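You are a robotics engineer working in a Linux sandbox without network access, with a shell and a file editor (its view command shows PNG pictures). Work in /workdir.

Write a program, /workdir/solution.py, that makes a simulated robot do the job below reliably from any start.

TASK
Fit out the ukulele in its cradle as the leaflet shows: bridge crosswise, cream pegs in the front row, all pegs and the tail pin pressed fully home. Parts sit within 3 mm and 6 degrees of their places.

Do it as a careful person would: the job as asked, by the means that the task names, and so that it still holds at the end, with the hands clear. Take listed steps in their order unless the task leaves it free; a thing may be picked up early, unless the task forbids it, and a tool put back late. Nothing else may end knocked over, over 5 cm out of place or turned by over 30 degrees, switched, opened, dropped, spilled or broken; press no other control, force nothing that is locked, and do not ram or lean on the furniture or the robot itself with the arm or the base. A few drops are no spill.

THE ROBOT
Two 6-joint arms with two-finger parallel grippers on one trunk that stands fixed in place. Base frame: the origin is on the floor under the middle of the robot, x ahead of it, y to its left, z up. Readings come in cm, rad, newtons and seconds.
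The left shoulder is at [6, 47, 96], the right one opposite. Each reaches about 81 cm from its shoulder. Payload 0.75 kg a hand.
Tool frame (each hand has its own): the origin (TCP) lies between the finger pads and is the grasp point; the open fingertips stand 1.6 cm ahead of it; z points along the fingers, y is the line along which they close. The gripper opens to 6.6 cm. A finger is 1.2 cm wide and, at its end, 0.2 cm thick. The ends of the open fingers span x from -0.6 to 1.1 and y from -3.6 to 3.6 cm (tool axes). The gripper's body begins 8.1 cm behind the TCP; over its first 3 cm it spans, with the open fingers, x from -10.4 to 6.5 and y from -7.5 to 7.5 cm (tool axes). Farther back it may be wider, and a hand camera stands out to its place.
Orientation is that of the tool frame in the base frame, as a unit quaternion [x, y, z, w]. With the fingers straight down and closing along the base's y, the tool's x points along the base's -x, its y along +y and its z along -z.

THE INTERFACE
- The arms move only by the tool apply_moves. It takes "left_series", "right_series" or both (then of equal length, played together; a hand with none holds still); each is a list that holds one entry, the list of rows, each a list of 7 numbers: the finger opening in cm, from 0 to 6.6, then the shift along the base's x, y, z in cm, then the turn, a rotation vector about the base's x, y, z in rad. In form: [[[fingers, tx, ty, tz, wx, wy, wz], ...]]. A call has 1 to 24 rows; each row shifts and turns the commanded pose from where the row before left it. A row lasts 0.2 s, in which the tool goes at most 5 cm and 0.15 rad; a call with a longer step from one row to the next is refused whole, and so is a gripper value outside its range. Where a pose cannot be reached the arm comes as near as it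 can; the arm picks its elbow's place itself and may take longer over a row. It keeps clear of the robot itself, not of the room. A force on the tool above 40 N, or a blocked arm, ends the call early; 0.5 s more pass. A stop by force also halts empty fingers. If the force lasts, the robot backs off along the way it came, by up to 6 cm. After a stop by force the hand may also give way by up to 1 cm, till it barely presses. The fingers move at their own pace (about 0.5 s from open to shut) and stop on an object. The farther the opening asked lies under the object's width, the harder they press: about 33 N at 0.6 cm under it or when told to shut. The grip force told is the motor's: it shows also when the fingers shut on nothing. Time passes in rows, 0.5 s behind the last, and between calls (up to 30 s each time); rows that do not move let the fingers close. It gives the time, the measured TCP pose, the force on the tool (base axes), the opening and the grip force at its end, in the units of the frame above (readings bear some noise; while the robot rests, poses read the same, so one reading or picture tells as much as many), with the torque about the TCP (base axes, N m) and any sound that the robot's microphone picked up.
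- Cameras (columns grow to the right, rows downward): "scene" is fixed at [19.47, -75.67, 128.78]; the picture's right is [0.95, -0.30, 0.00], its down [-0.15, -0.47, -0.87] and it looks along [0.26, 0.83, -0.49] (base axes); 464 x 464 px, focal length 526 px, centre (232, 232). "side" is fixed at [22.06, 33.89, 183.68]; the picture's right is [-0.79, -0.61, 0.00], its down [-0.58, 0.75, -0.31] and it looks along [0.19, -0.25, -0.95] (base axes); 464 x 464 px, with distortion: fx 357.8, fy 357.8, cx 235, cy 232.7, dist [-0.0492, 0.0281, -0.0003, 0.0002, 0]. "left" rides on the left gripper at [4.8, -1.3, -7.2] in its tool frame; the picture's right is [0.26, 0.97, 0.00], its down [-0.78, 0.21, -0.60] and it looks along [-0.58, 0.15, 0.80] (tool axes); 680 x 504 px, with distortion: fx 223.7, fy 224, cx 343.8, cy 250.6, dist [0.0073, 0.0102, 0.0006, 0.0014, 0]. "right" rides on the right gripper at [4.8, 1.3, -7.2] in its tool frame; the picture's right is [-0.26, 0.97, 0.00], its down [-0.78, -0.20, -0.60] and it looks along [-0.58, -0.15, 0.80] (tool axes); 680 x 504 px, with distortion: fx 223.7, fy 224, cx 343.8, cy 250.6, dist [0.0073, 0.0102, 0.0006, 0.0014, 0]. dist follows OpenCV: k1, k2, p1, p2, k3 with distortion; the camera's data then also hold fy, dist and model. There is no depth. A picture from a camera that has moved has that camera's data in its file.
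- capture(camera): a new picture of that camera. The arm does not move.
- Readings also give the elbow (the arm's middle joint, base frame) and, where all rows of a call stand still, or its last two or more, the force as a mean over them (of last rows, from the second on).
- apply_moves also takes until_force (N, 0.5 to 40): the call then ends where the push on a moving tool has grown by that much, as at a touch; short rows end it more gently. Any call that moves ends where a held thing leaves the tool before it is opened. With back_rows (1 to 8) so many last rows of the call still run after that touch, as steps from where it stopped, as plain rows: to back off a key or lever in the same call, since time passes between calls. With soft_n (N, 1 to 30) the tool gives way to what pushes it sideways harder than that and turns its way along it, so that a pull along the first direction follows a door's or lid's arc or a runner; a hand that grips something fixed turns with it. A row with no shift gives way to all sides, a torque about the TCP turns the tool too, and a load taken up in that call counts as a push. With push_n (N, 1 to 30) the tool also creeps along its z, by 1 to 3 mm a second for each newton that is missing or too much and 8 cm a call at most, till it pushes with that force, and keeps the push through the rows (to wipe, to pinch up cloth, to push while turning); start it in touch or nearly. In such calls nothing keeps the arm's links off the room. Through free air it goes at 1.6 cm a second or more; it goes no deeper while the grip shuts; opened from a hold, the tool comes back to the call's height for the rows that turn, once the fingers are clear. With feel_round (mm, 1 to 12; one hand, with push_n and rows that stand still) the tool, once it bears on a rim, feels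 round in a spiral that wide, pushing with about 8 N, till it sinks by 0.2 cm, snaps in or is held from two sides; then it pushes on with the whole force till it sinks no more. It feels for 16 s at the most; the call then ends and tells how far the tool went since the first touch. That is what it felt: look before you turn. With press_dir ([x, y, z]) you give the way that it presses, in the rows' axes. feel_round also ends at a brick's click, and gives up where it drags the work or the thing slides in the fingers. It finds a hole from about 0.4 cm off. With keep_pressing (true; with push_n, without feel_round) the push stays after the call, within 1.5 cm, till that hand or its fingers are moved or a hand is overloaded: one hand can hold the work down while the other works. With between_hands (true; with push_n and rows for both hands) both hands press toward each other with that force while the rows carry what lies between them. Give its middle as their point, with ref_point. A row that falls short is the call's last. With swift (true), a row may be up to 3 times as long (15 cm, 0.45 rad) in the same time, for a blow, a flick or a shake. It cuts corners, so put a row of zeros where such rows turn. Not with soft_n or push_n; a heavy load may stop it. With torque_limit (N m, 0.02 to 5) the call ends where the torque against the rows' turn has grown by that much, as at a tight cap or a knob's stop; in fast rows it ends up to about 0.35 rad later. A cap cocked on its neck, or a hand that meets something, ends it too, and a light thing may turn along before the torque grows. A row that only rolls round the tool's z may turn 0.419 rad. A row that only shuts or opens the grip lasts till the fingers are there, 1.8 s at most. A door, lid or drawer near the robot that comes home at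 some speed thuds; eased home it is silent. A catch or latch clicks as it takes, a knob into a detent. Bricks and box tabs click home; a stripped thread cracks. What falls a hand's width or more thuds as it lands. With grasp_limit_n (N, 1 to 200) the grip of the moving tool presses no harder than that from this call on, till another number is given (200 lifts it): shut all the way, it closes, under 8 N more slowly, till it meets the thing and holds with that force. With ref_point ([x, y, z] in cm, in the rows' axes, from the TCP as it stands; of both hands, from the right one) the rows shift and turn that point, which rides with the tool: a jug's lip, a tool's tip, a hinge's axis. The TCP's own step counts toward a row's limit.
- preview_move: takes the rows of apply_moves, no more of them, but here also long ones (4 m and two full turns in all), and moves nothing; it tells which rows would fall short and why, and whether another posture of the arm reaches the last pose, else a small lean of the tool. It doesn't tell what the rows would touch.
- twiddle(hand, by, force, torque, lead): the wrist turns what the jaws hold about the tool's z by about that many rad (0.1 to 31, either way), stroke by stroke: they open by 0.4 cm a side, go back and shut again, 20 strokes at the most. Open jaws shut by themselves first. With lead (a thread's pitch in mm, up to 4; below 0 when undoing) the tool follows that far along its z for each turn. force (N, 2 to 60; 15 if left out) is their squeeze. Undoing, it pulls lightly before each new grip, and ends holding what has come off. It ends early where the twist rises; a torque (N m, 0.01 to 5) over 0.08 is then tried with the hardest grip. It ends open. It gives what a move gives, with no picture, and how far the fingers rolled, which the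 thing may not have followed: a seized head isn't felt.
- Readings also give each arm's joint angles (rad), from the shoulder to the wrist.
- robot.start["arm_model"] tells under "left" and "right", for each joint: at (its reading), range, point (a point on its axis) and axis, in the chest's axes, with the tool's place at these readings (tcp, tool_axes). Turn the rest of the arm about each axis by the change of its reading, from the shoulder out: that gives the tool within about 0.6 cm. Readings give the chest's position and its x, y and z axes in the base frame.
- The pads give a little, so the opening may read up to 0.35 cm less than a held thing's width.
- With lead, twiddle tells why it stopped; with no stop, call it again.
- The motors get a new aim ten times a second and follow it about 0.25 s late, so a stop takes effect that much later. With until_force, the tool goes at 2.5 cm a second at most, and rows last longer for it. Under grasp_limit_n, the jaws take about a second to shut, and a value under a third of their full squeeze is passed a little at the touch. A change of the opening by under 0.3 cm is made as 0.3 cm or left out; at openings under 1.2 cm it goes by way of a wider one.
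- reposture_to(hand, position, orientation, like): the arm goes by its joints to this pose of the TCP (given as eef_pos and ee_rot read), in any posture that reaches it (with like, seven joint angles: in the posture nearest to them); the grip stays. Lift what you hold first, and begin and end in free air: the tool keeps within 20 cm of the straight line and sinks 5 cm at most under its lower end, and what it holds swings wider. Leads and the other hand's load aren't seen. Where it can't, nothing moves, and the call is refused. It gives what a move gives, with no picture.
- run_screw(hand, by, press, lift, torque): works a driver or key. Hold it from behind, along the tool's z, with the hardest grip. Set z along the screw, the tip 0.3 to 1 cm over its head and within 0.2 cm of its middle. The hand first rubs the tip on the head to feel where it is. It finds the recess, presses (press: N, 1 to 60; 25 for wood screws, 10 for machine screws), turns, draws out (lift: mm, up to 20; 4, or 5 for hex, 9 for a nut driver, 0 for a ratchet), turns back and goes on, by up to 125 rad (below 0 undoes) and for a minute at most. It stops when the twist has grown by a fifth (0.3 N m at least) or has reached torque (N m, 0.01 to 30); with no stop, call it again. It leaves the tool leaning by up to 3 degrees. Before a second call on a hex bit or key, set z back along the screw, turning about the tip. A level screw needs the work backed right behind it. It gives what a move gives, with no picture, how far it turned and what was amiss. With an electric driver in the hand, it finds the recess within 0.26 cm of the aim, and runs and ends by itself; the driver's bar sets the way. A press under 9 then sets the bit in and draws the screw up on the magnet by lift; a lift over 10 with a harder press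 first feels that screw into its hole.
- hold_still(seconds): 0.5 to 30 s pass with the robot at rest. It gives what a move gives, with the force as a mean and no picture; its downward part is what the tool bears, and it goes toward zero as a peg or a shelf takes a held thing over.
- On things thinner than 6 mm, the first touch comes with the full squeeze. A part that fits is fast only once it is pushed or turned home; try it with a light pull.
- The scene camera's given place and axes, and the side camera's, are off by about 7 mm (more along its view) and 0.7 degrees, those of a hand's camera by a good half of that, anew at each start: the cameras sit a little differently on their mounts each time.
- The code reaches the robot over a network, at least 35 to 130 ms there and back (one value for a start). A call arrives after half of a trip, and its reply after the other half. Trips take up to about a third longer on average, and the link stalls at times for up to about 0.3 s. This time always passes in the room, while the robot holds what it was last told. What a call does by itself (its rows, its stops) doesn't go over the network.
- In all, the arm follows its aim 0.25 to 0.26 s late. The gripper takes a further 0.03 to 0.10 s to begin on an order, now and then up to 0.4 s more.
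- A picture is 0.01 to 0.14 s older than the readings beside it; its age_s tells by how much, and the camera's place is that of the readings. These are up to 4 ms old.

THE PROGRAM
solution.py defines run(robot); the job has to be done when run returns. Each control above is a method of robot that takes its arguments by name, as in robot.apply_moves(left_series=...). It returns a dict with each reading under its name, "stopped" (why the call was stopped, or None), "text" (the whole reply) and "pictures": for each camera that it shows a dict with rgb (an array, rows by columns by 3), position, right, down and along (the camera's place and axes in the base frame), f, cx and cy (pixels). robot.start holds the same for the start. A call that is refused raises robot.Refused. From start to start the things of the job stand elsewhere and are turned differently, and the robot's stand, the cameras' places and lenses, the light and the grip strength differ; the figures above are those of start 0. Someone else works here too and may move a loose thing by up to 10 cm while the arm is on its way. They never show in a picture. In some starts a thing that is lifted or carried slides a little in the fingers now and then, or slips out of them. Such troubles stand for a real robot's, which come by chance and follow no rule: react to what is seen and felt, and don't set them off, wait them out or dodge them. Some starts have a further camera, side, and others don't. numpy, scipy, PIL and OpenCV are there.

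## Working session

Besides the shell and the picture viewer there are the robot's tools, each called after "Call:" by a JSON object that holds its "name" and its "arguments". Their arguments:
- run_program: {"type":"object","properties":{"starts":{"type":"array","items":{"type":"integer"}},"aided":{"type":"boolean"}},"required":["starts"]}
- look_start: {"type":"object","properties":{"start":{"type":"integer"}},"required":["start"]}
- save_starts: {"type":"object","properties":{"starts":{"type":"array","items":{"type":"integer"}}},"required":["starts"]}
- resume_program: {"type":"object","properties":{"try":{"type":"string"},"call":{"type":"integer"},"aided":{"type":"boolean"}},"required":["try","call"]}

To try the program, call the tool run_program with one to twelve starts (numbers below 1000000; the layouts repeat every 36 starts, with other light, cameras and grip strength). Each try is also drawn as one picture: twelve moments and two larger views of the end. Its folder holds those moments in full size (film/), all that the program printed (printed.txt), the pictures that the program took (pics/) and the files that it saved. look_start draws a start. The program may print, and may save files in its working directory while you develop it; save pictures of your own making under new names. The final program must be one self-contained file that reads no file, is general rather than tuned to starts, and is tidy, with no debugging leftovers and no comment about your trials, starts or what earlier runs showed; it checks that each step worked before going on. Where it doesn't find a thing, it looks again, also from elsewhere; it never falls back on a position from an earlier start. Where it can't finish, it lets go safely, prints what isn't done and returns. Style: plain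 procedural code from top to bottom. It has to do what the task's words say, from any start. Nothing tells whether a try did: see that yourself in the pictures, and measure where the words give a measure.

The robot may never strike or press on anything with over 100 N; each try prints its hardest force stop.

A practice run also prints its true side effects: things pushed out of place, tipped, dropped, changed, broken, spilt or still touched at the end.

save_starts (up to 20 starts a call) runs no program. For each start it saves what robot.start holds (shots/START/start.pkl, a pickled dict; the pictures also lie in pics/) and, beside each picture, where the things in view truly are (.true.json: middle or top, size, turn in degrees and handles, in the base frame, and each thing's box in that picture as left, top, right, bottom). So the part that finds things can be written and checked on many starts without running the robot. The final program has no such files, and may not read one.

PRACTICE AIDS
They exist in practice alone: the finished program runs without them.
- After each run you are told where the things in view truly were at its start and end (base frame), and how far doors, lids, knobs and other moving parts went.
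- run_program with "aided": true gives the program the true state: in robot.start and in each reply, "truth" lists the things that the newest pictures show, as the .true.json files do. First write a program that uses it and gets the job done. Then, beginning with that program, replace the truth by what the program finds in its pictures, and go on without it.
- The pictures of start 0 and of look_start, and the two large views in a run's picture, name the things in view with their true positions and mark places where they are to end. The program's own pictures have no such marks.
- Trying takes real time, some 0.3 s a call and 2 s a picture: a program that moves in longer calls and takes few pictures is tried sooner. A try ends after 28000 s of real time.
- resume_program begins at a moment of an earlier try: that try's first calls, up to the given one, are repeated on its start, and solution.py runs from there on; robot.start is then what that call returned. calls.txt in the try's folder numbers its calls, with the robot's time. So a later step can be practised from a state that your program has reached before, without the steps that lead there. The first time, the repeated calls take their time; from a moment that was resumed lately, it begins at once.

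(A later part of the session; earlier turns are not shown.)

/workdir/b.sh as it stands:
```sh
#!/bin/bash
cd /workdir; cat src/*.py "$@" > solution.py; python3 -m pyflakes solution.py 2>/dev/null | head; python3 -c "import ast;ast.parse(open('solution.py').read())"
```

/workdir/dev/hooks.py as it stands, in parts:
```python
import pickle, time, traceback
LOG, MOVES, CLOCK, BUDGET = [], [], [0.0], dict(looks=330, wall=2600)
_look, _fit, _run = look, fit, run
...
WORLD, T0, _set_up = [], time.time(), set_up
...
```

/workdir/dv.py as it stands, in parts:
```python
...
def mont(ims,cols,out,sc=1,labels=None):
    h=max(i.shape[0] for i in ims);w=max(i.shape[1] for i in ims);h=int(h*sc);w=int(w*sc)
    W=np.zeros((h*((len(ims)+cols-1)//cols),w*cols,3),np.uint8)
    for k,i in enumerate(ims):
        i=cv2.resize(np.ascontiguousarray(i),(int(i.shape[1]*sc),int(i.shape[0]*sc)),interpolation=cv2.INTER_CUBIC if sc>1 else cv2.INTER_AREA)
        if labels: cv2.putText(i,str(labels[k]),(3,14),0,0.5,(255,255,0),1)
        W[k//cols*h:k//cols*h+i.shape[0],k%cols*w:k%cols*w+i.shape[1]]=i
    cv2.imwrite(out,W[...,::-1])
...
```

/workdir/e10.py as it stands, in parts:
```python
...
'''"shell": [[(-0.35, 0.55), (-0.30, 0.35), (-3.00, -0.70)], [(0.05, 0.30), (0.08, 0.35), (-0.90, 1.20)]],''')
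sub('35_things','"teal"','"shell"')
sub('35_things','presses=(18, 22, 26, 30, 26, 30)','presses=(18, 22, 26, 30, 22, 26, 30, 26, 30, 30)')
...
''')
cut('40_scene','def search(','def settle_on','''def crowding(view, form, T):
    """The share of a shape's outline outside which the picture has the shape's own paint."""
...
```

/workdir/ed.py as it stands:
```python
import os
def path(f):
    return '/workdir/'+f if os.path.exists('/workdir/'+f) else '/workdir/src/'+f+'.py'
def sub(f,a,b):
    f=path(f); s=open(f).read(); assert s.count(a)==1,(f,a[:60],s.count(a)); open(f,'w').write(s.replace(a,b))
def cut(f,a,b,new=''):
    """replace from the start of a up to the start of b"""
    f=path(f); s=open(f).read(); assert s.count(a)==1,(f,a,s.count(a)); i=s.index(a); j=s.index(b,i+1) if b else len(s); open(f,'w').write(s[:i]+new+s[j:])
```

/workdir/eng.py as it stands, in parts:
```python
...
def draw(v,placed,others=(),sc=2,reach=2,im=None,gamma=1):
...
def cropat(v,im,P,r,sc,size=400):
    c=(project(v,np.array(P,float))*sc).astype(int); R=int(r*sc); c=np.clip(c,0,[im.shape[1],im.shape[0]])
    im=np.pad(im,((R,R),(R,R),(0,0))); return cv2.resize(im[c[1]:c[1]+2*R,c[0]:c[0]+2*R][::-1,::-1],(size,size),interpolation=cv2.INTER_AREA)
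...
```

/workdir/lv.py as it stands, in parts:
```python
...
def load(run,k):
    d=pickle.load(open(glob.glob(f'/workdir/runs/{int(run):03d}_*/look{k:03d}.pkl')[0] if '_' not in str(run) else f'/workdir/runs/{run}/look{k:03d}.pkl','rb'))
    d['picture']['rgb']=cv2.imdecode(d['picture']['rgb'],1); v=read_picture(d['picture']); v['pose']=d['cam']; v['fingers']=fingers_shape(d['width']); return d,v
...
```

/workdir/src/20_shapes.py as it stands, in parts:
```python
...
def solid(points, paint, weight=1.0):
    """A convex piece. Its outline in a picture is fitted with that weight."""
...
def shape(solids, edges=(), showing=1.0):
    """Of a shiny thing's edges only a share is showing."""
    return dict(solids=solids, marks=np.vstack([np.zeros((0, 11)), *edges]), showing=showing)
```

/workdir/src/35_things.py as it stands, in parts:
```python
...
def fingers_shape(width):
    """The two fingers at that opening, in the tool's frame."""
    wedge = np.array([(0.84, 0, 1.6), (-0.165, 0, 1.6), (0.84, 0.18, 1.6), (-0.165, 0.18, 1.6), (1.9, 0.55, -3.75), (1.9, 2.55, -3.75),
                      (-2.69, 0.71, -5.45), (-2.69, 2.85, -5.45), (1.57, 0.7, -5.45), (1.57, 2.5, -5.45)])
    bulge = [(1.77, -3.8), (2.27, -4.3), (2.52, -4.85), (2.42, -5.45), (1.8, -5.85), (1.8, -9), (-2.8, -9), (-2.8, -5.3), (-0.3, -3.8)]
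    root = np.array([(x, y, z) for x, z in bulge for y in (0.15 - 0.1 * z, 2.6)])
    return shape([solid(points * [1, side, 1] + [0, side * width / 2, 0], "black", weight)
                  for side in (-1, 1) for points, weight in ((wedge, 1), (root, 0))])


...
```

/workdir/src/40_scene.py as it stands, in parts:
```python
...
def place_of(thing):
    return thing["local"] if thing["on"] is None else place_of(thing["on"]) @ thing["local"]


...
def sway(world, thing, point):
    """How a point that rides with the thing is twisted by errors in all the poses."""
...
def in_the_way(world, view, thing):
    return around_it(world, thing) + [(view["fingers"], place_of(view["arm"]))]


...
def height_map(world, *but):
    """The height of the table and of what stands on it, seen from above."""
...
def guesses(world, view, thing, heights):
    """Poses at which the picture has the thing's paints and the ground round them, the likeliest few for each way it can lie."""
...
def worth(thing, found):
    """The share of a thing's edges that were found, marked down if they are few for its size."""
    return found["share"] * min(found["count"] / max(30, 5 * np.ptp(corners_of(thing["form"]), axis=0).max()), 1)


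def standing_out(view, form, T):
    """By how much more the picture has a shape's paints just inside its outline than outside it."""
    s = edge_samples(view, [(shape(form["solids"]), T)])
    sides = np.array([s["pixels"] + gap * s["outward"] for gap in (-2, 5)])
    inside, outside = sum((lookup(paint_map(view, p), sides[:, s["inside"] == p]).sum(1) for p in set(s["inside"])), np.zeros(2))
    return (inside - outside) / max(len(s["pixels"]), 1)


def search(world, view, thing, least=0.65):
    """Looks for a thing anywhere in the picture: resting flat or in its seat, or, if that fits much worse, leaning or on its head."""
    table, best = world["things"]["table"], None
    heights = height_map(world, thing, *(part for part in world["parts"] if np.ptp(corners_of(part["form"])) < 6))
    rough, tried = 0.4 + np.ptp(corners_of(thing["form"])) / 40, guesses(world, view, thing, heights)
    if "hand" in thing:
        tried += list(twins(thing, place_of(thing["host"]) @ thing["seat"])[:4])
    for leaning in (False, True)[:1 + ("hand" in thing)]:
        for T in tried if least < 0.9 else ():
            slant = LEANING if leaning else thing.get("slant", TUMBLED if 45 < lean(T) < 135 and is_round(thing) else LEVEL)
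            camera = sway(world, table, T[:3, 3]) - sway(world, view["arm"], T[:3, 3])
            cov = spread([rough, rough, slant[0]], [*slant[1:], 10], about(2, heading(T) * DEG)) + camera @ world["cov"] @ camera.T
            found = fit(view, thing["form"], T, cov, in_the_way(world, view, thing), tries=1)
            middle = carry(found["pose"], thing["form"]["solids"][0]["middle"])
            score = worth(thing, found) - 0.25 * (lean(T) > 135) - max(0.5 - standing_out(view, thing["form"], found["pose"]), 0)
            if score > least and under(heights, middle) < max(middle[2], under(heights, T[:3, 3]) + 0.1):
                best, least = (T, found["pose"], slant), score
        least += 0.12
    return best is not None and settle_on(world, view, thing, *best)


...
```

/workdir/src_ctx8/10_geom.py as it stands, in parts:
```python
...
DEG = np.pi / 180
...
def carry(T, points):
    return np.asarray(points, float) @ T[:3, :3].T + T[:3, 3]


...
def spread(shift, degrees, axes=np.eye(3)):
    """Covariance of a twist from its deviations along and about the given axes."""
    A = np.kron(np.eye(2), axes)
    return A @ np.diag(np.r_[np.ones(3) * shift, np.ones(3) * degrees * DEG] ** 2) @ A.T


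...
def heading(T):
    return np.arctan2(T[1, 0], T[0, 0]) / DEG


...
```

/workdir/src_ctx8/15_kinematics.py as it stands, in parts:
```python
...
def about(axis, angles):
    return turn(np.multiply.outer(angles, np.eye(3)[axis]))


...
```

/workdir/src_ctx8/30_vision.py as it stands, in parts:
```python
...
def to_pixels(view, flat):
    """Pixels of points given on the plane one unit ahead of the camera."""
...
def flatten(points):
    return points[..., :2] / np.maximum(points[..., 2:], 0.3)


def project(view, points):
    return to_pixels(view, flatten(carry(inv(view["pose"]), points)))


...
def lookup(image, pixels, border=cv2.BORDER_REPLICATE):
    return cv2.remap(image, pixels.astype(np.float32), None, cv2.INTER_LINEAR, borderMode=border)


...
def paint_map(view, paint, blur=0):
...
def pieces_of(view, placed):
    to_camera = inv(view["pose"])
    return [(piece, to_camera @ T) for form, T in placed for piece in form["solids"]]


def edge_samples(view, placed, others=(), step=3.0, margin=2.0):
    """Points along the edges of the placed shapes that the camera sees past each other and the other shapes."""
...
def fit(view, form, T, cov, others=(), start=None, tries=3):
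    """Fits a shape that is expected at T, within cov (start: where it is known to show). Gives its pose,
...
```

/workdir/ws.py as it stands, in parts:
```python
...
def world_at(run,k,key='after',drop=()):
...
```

```bash
cd /workdir && cat > t39.py <<'E'
from ws import *
def ex(run,k):
    D,_=load(run,k); new=[n for n in D['after'] if n not in D['before'] and 'medal' in n]
    for n in new:
        w,v,D=world_at(run,k,drop=[n]); t=w['things'][n]; T0=D['after'][n]; table=w['things']['table']
        print(run,k,n,T0[:3,3].round(1),round(heading(T0))%60,'px',project(v,T0[:3,3]).round(), 'dist',np.linalg.norm(v['pose'][:3,3]-T0[:3,3]).round())
        f=fit(v,t['form'],T0,spread(0.1,1),in_the_way(w,v,t)); print('  from truth %.2f/%d'%(f['share'],f['count']), 'so %.2f'%standing_out(v,t['form'],f['pose']))
        H=height_map(w,t)
        for T in guesses(w,v,t,H):
            if np.linalg.norm(T[:3,3]-T0[:3,3])>2: continue
            cam=sway(w,table,T[:3,3])-sway(w,v['arm'],T[:3,3])
            for yaw,tries in ((10,1),(20,1),(10,3)):
                cov=spread([.47,.47,.02],[.2,.2,yaw],about(2,heading(T)*DEG))+cam@w['cov']@cam.T
                f=fit(v,t['form'],T,cov,in_the_way(w,v,t),tries=tries); print('  guess',(T[:3,3]-T0[:3,3]).round(1),round(heading(T))%60,'->',(f['pose'][:3,3]-T0[:3,3]).round(1),round(heading(f['pose']))%60,'%.2f/%d worth %.2f so %.2f'%(f['share'],f['count'],worth(t,f),standing_out(v,t['form'],f['pose'])))
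ex('021_start14',4); ex('021_start18',2)
E
python3 t39.py
```

```text
021_start14 4 medallion 1 [33.5  7.8 74. ] 12 px [490.  49.] dist 33.0
  from truth 0.87/94 so 0.55
  guess [-0.1 -0.  -0. ] 50 -> [-0.1 -0.  -0. ] 3 0.42/53 worth 0.42 so 0.53
  guess [-0.1 -0.  -0. ] 50 -> [ 0. -0. -0.] 10 0.55/65 worth 0.55 so 0.54
  guess [-0.1 -0.  -0. ] 50 -> [ 0. -0.  0.] 11 0.87/93 worth 0.87 so 0.55
021_start18 2 medallion 2 [39.3 38.6 74. ] 34 px [357.  89.] dist 31.0
  from truth 0.82/63 so 0.64
  guess [ 0.1  0.  -0. ] 10 -> [ 0.1 -0.   0. ] 4 0.54/46 worth 0.54 so 0.65
  guess [ 0.1  0.  -0. ] 10 -> [ 0. -0.  0.] 35 0.81/62 worth 0.81 so 0.64
  guess [ 0.1  0.  -0. ] 10 -> [0. 0. 0.] 37 0.84/63 worth 0.84 so 0.64
```

```bash
cd /workdir && python3 - <<'E'
from ed import *
sub('40_scene','''            cov = spread([rough, rough, slant[0]], [*slant[1:], 10], about(2, heading(T) * DEG)) + camera @ world["cov"] @ camera.T
            found = fit(view, thing["form"], T, cov, in_the_way(world, view, thing), tries=1)
''','''            cov = spread([rough, rough, slant[0]], [*slant[1:], 10], about(2, heading(T) * DEG)) + camera @ world["cov"] @ camera.T
            found = fit(view, thing["form"], T, cov, in_the_way(world, view, thing), tries=1)
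            if 0.35 < found["share"] < 0.75:
                found = fit(view, thing["form"], T, cov, in_the_way(world, view, thing))
''')
E
time python3 t35.py reg $(ls runs | grep -E "^0(18|19|21)_" ) | grep -c "" ; python3 t35.py reg $(ls runs | grep -E "^0(18|19|21)_" ) | grep -E "MISS| [1-9][0-9]*\.[0-9] "; time python3 t35.py ghost
```

```text
73
start0 1  rac 0.0 c0.52 blo MISS c0.94 nut 0.1 c0.93 med 6.8 c0.64 med 0.1 c0.73
start8 0  rac 0.0 c0.96 sou 1.6 c0.87 fre 0.1 c0.93 med 0.1 c0.45
start8 2  blo 0.0 c0.98 med MISS c0.57
start1 1  blo MISS c0.43 fre 0.1 c0.94 nut 0.0 c0.69
start2 0  rac 0.1 c1.00 sou 1.1 c0.90
start6 0  sou 0.1 c0.65 fre 2.4 c0.46 nut 0.0 c0.61 med 0.0 c0.65
start9 4  med MISS c0.61
021_start19 48 True [ 55.81 -24.58  77.27] 0 True 0.93
021_start19 52 False
021_start19 54 True [ 55.76 -24.58  77.28] 0 True 0.85
021_start19 55 False
021_start19 70 True [ 55.54 -24.49  77.78] 0 False 0.79
021_start19 73 True [ 55.76 -24.58  77.26] 1 True 0.96
021_start19 80 False
021_start19 82 True [ 55.73 -24.59  77.27] 0 True 0.86
021_start19 83 True [35.37 14.68 74.11] 0 False 0.70
021_start14 75 True [59.03 -1.29 77.14] 0 True 0.95
021_start14 76 True [59.06 -1.32 77.14] 0 True 0.87
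021_start14 79 True [58.9  -1.39 77.17] 0 True 0.97
021_start14 82 True [58.98 -1.31 77.22] 0 True 0.95
021_start19 128 False
021_start19 129 False
021_start19 130 False
021_start19 131 False
021_start19 132 False
real	1m28.015s
user	1m37.172s
sys	0m0.635s

real	0m41.481s
user	0m44.207s
sys	0m0.183s
```

```bash
cd /workdir && cat lv.py | head -50; cat > t40.py <<'E'
from ws import *
w,v,D=world_at('021_start19',83,drop=('nut',)); w['begun']=True; t=w['things']['nut']; t['hand']=v['arm']
print(search(w,v,t), place_of(t).round(2), standing_out(v,t['form'],place_of(t)))
print({n:T[:3,3].round(1).tolist() for n,T in D['after'].items() if 'peg' not in n})
im=draw(v,[(t['form'],place_of(t))],sc=2); raw=cv2.resize(v['rgb'].clip(0,255).astype(np.uint8),None,fx=2,fy=2)
a=np.hstack([cropat(v,im,place_of(t)[:3,3],40,2,380),cropat(v,raw,place_of(t)[:3,3],40,2,380),cv2.resize(raw[::-1,::-1],(512,380))]); cv2.imwrite('v/a.png',a[...,::-1])
E
rm -f v/a.png; python3 t40.py
```

```text
"""lv.py RUN looks... [r=radius px] [c=thing to centre on] [raw] [full]"""
from eng import *
def load(run,k):
    d=pickle.load(open(glob.glob(f'/workdir/runs/{int(run):03d}_*/look{k:03d}.pkl')[0] if '_' not in str(run) else f'/workdir/runs/{run}/look{k:03d}.pkl','rb'))
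    d['picture']['rgb']=cv2.imdecode(d['picture']['rgb'],1); v=read_picture(d['picture']); v['pose']=d['cam']; v['fingers']=fingers_shape(d['width']); return d,v
def kind(n): return n if n in KINDS else n[:-2]
def placed(d,key='after'): return [(KINDS[kind(n)]['form'],T) for n,T in d[key].items() if kind(n) in KINDS]
if __name__=='__main__':
    o=dict(a.split('=') for a in sys.argv[2:] if '=' in a); ims=[]; ks=[int(a) for a in sys.argv[2:] if a.isdigit()]
    for k in ks:
        d,v=load(sys.argv[1],k); A=d['after'][d['hand']]; r=int(o.get('r',45)); sc=1 if 'full' in sys.argv else max(2,int(240/r))
        im=draw(v,[] if 'raw' in sys.argv else placed(d)+[(v['fingers'],A)],sc=sc,gamma=float(o.get('g',0.8)))
        P={**d['before'],**d['after']}[o['c'].replace('_',' ')][:3,3] if 'c' in o else carry(A,[0.6,0,3])
        ims.append(im[::-1,::-1] if 'full' in sys.argv else cropat(v,im,P,r,sc,int(o.get('s',380))))
    mont(ims,int(o.get('n',3 if 'full' in sys.argv else 5)),'/workdir/v/a.png',0.85 if 'full' in sys.argv else 1,ks)
True [[-0.08 -1.   -0.   35.37]
 [ 1.   -0.08  0.   14.68]
 [-0.   -0.    1.   74.11]
 [ 0.    0.    0.    1.  ]] 0.4313115939288072
{'table': [50.0, 0.0, 74.1], 'left': [35.8, 46.0, 102.3], 'right': [30.9, 0.1, 81.1], 'ukulele': [55.9, 7.2, 77.9], 'rack': [39.3, -40.7, 74.1], 'block': [38.8, 25.4, 74.1], 'soundboard': [55.9, 7.2, 77.3], 'fretboard': [55.8, -13.9, 78.0], 'nut': [35.4, 14.7, 74.1], 'saddle': [38.9, 28.4, 74.6], 'tail pin': [39.2, -50.7, 74.5], 'medallion 1': [36.2, 5.6, 74.1], 'medallion 2': [38.2, 11.6, 74.1]}
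```

View /workdir/v/a.png

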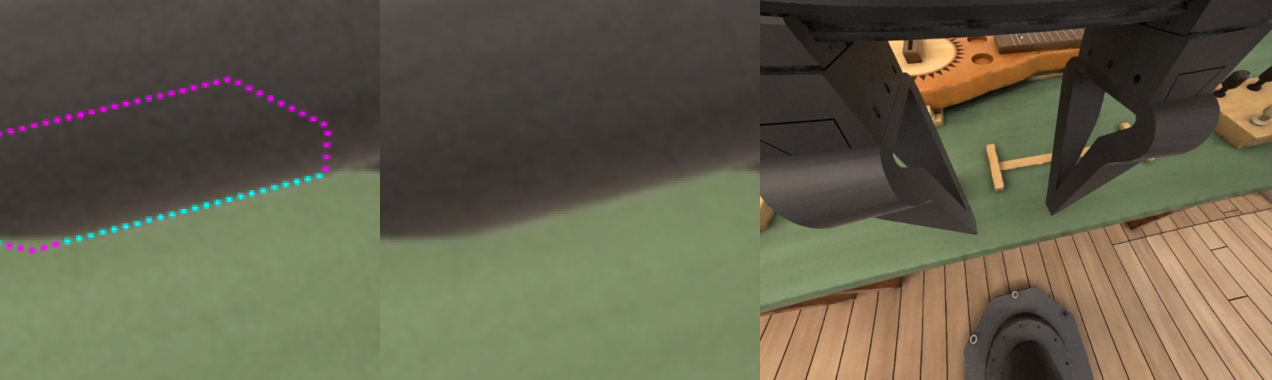

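```bash
cd /workdir && cat > t41.py <<'E'
from lv import *
def hull(v,form,T,im):
    for piece,C in pieces_of(v,[(form,T)]):
        p=carry(C,piece['points']); 
        h=p[cv2.convexHull(flatten(p).astype(np.float32)*200,returnPoints=False)[:,0]]
        pts=np.vstack([np.linspace(flatten(a),flatten(b),20) for a,b in zip(h,np.roll(h,-1,0))])
        cv2.polylines(im,[to_pixels(v,pts).clip(-3000,3000).astype(np.int32)],True,(0,255,255) if piece['weight'] else (255,0,255),1)
ims=[]
for run,k in (('021_start19',83),('021_start19',2),('021_start14',20),('021_start14',140)):
    d,v=load(run,k); im=(255*(v['rgb'].clip(0,255)/255)**0.7).astype(np.uint8).copy(); hull(v,v['fingers'],d['after'][d['hand']],im); ims.append(im[::-1,::-1]); print(d['hand'],d['width'])
mont(ims,2,'/workdir/v/a.png',1)
E
rm -f v/a.png; python3 t41.py
```

```text
right 4.77
left 6.6
right 4.11
right 2.74
```

View /workdir/v/a.png

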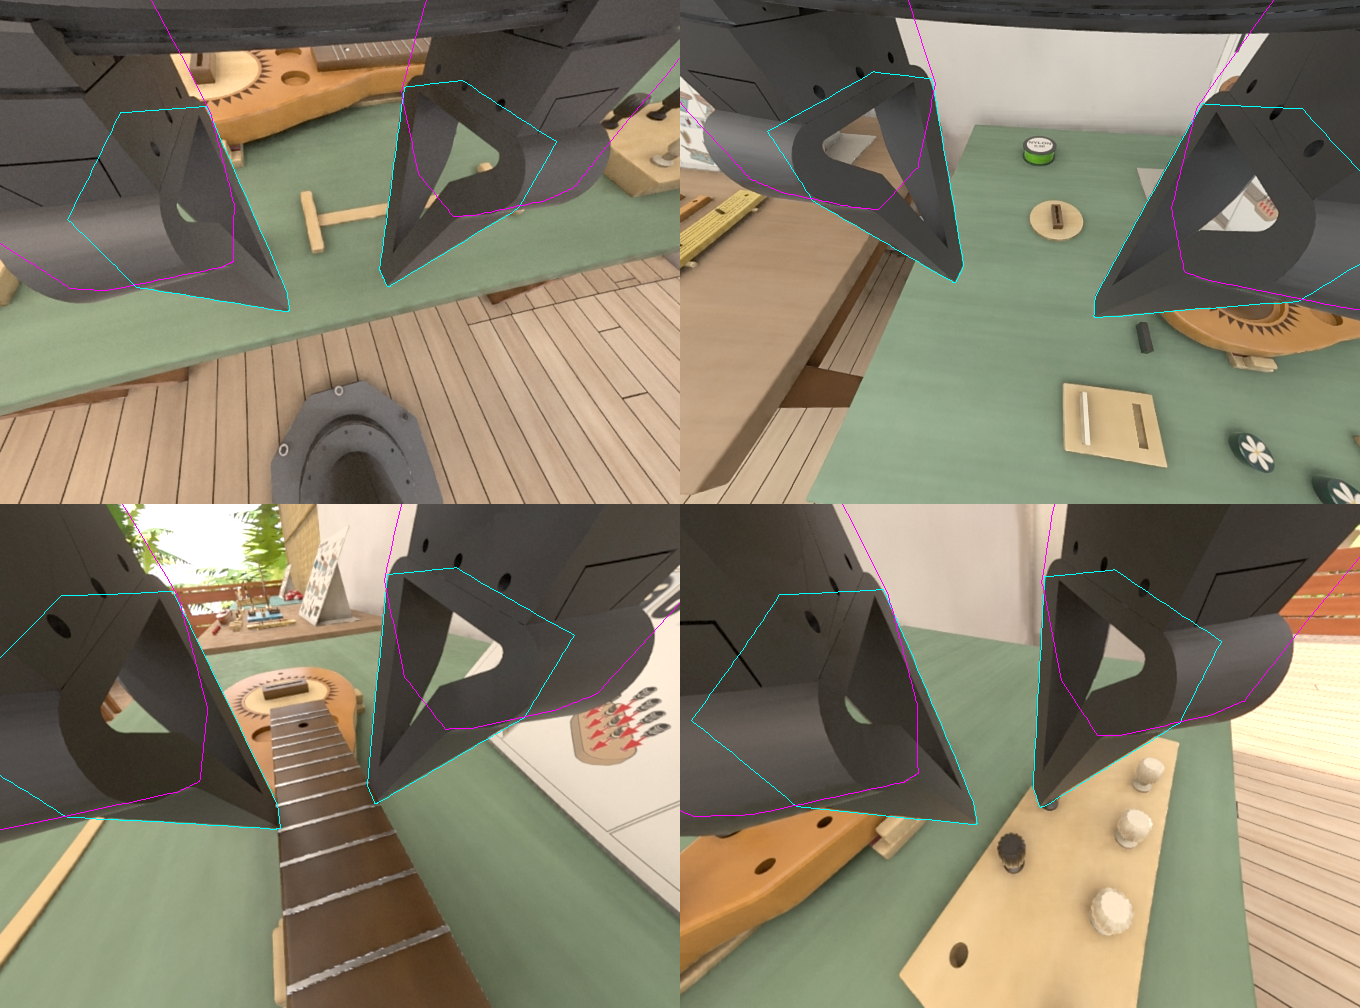

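```bash
cd /workdir && python3 - <<'E'
from ed import *
sub('35_things','''    bulge = [(1.77, -3.8), (2.27, -4.3), (2.52, -4.85), (2.42, -5.45), (1.8, -5.85), (1.8, -9), (-2.8, -9), (-2.8, -5.3), (-0.3, -3.8)]
    root = np.array([(x, y, z) for x, z in bulge for y in (0.15 - 0.1 * z, 2.6)])
    return shape([solid(points * [1, side, 1] + [0, side * width / 2, 0], "black", weight)
                  for side in (-1, 1) for points, weight in ((wedge, 1), (root, 0))])
''','''    bulge = [(1.8, -3.75), (2.32, -4.27), (2.58, -4.85), (2.45, -5.45), (1.8, -5.85), (1.8, -9), (-2.8, -9), (-2.8, -5.3), (-0.3, -3.8)]
    root = np.array([(x, y, z) for x, z in bulge for y in (0.15 - 0.1 * z, 3.1)])
    rail = solid([(x, y, z) for x, z in ((-3, -5.4), (-3, -9), (0, -9), (0, -6.2)) for y in (-8, 8)], "black", 0)
    return shape([solid(points * [1, side, 1] + [0, side * width / 2, 0], "black", weight)
                  for side in (-1, 1) for points, weight in ((wedge, 1), (root, 0))] + [rail])
''')
sub('35_things','"""The two fingers at that opening, in the tool\'s frame."""','"""The two fingers at that opening and the rail on which they run, in the tool\'s frame."""')
E
rm -f v/a.png; python3 t41.py; python3 t35.py ghost | sed -n 9p
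```

```text
right 4.77
left 6.6
right 4.11
right 2.74
021_start19 83 True [35.43 14.38 74.12] 12 False 1.00
```

View /workdir/v/a.png

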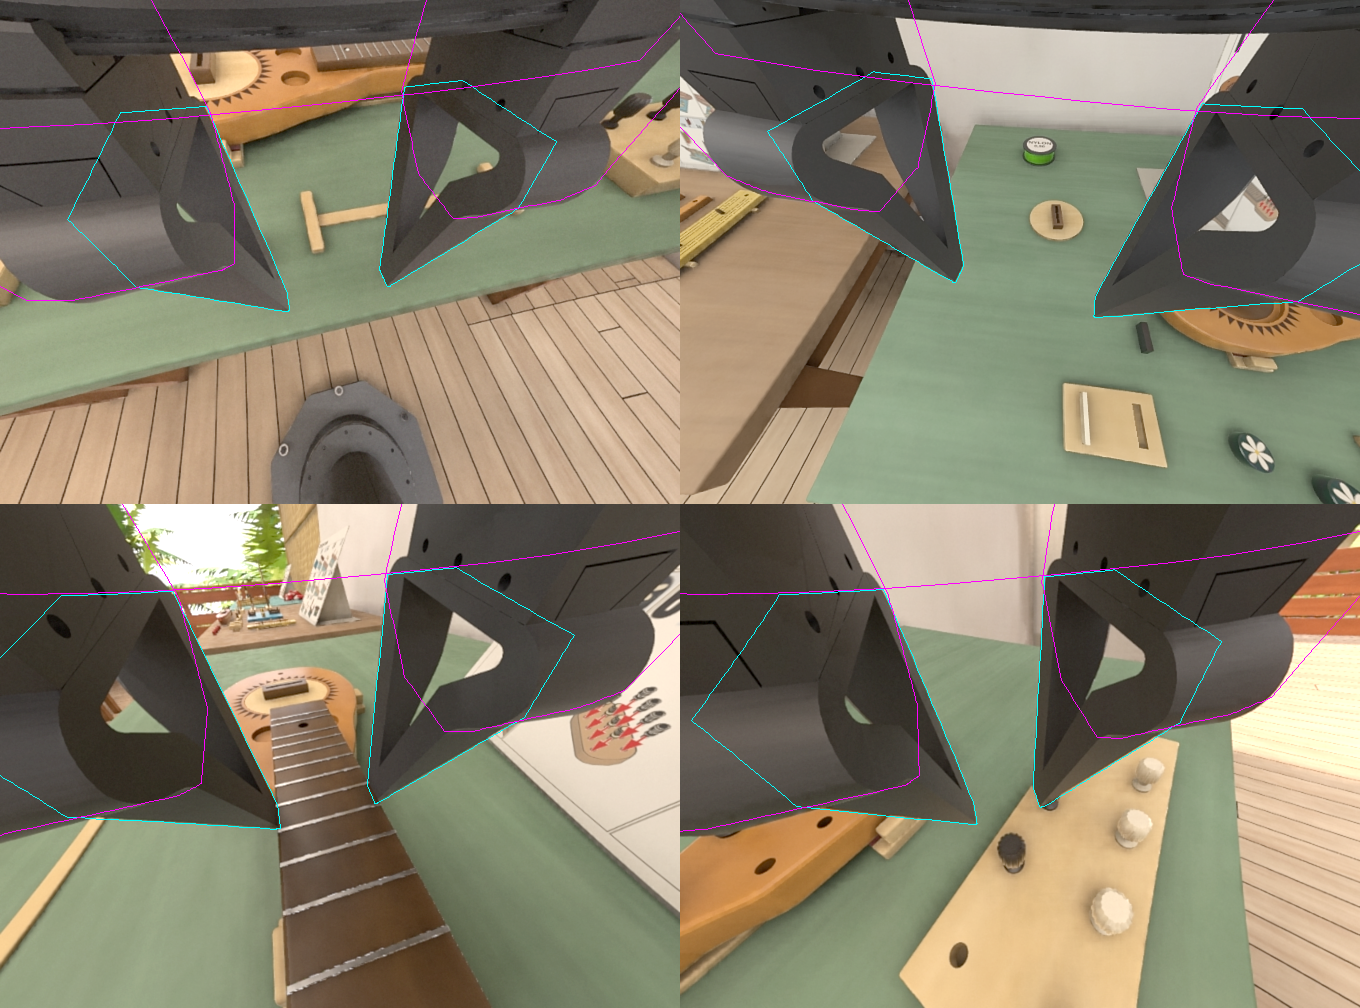

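```bash
cd /workdir && python3 - <<'E'
from ed import *
sub('35_things','''    rail = solid([(x, y, z) for x, z in ((-3, -5.4), (-3, -9), (0, -9), (0, -6.2)) for y in (-8, 8)], "black", 0)
''','')
sub('35_things',''' + [rail])''',')')
sub('35_things','"""The two fingers at that opening and the rail on which they run, in the tool\'s frame."""','"""The two fingers at that opening, in the tool\'s frame."""')
sub('40_scene','''    """By how much more the picture has a shape's paints just inside its outline than outside it."""
    s = edge_samples(view, [(shape(form["solids"]), T)])
    sides = np.array([s["pixels"] + gap * s["outward"] for gap in (-2, 5)])
    inside, outside = sum((lookup(paint_map(view, p), sides[:, s["inside"] == p]).sum(1) for p in set(s["inside"])), np.zeros(2))
    return (inside - outside) / max(len(s["pixels"]), 1)
''','''    """By how much more the picture has a shape's paints just inside its outline than outside it. Naught if the fingers hide much of it."""
    s, whole = (edge_samples(view, [(shape(form["solids"]), T)], others) for others in ([(view["fingers"], place_of(view["arm"]))], ()))
    if len(s["pixels"]) <= 0.6 * len(whole["pixels"]):
        return 0.0
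    sides = np.array([s["pixels"] + gap * s["outward"] for gap in (-2, 5)])
    inside, outside = sum(lookup(paint_map(view, p), sides[:, s["inside"] == p]).sum(1) for p in set(s["inside"]))
    return (inside - outside) / len(s["pixels"])
''')
E
python3 t35.py ghost;  python3 t35.py reg $(ls runs | grep -E "^0(19|21)_" ) | grep -E "MISS| [1-9][0-9]*\.[0-9] "; python3 t35.py reg $(ls runs | grep -E "^0(19|21)_" ) | wc -l
```

```text
021_start19 48 True [ 55.81 -24.58  77.27] 0 True 0.93
021_start19 52 False
021_start19 54 True [ 55.76 -24.58  77.28] 0 True 0.85
021_start19 55 False
021_start19 70 True [ 55.54 -24.49  77.78] 0 False 0.79
021_start19 73 True [ 55.76 -24.58  77.26] 1 True 0.96
021_start19 80 False
021_start19 82 True [ 55.73 -24.59  77.27] 0 True 0.86
021_start19 83 False
021_start14 75 True [59.03 -1.29 77.14] 0 True 0.95
021_start14 76 True [59.06 -1.32 77.14] 0 True 0.87
021_start14 79 True [58.9  -1.39 77.17] 0 True 0.97
021_start14 82 True [58.98 -1.31 77.22] 0 True 0.95
021_start19 128 False
021_start19 129 False
021_start19 130 False
021_start19 131 False
021_start19 132 False
start1 1  blo MISS c0.00 fre 0.1 c0.94 nut 0.0 c0.69
start2 0  rac 0.1 c1.00 sou 1.1 c0.90
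start6 0  sou 0.1 c0.65 fre 2.4 c0.46 nut 0.0 c0.61 med 0.0 c0.65
start9 4  med MISS c0.61
58
```

```bash
cd /workdir && sed -i 's/dict(looks=330, wall=2600)/dict(looks=450, wall=3600)/' dev/hooks.py && ./b.sh dev/hooks.py && rm -rf src_ctx10 && cp -r src src_ctx10
```

```text
(no output)
```

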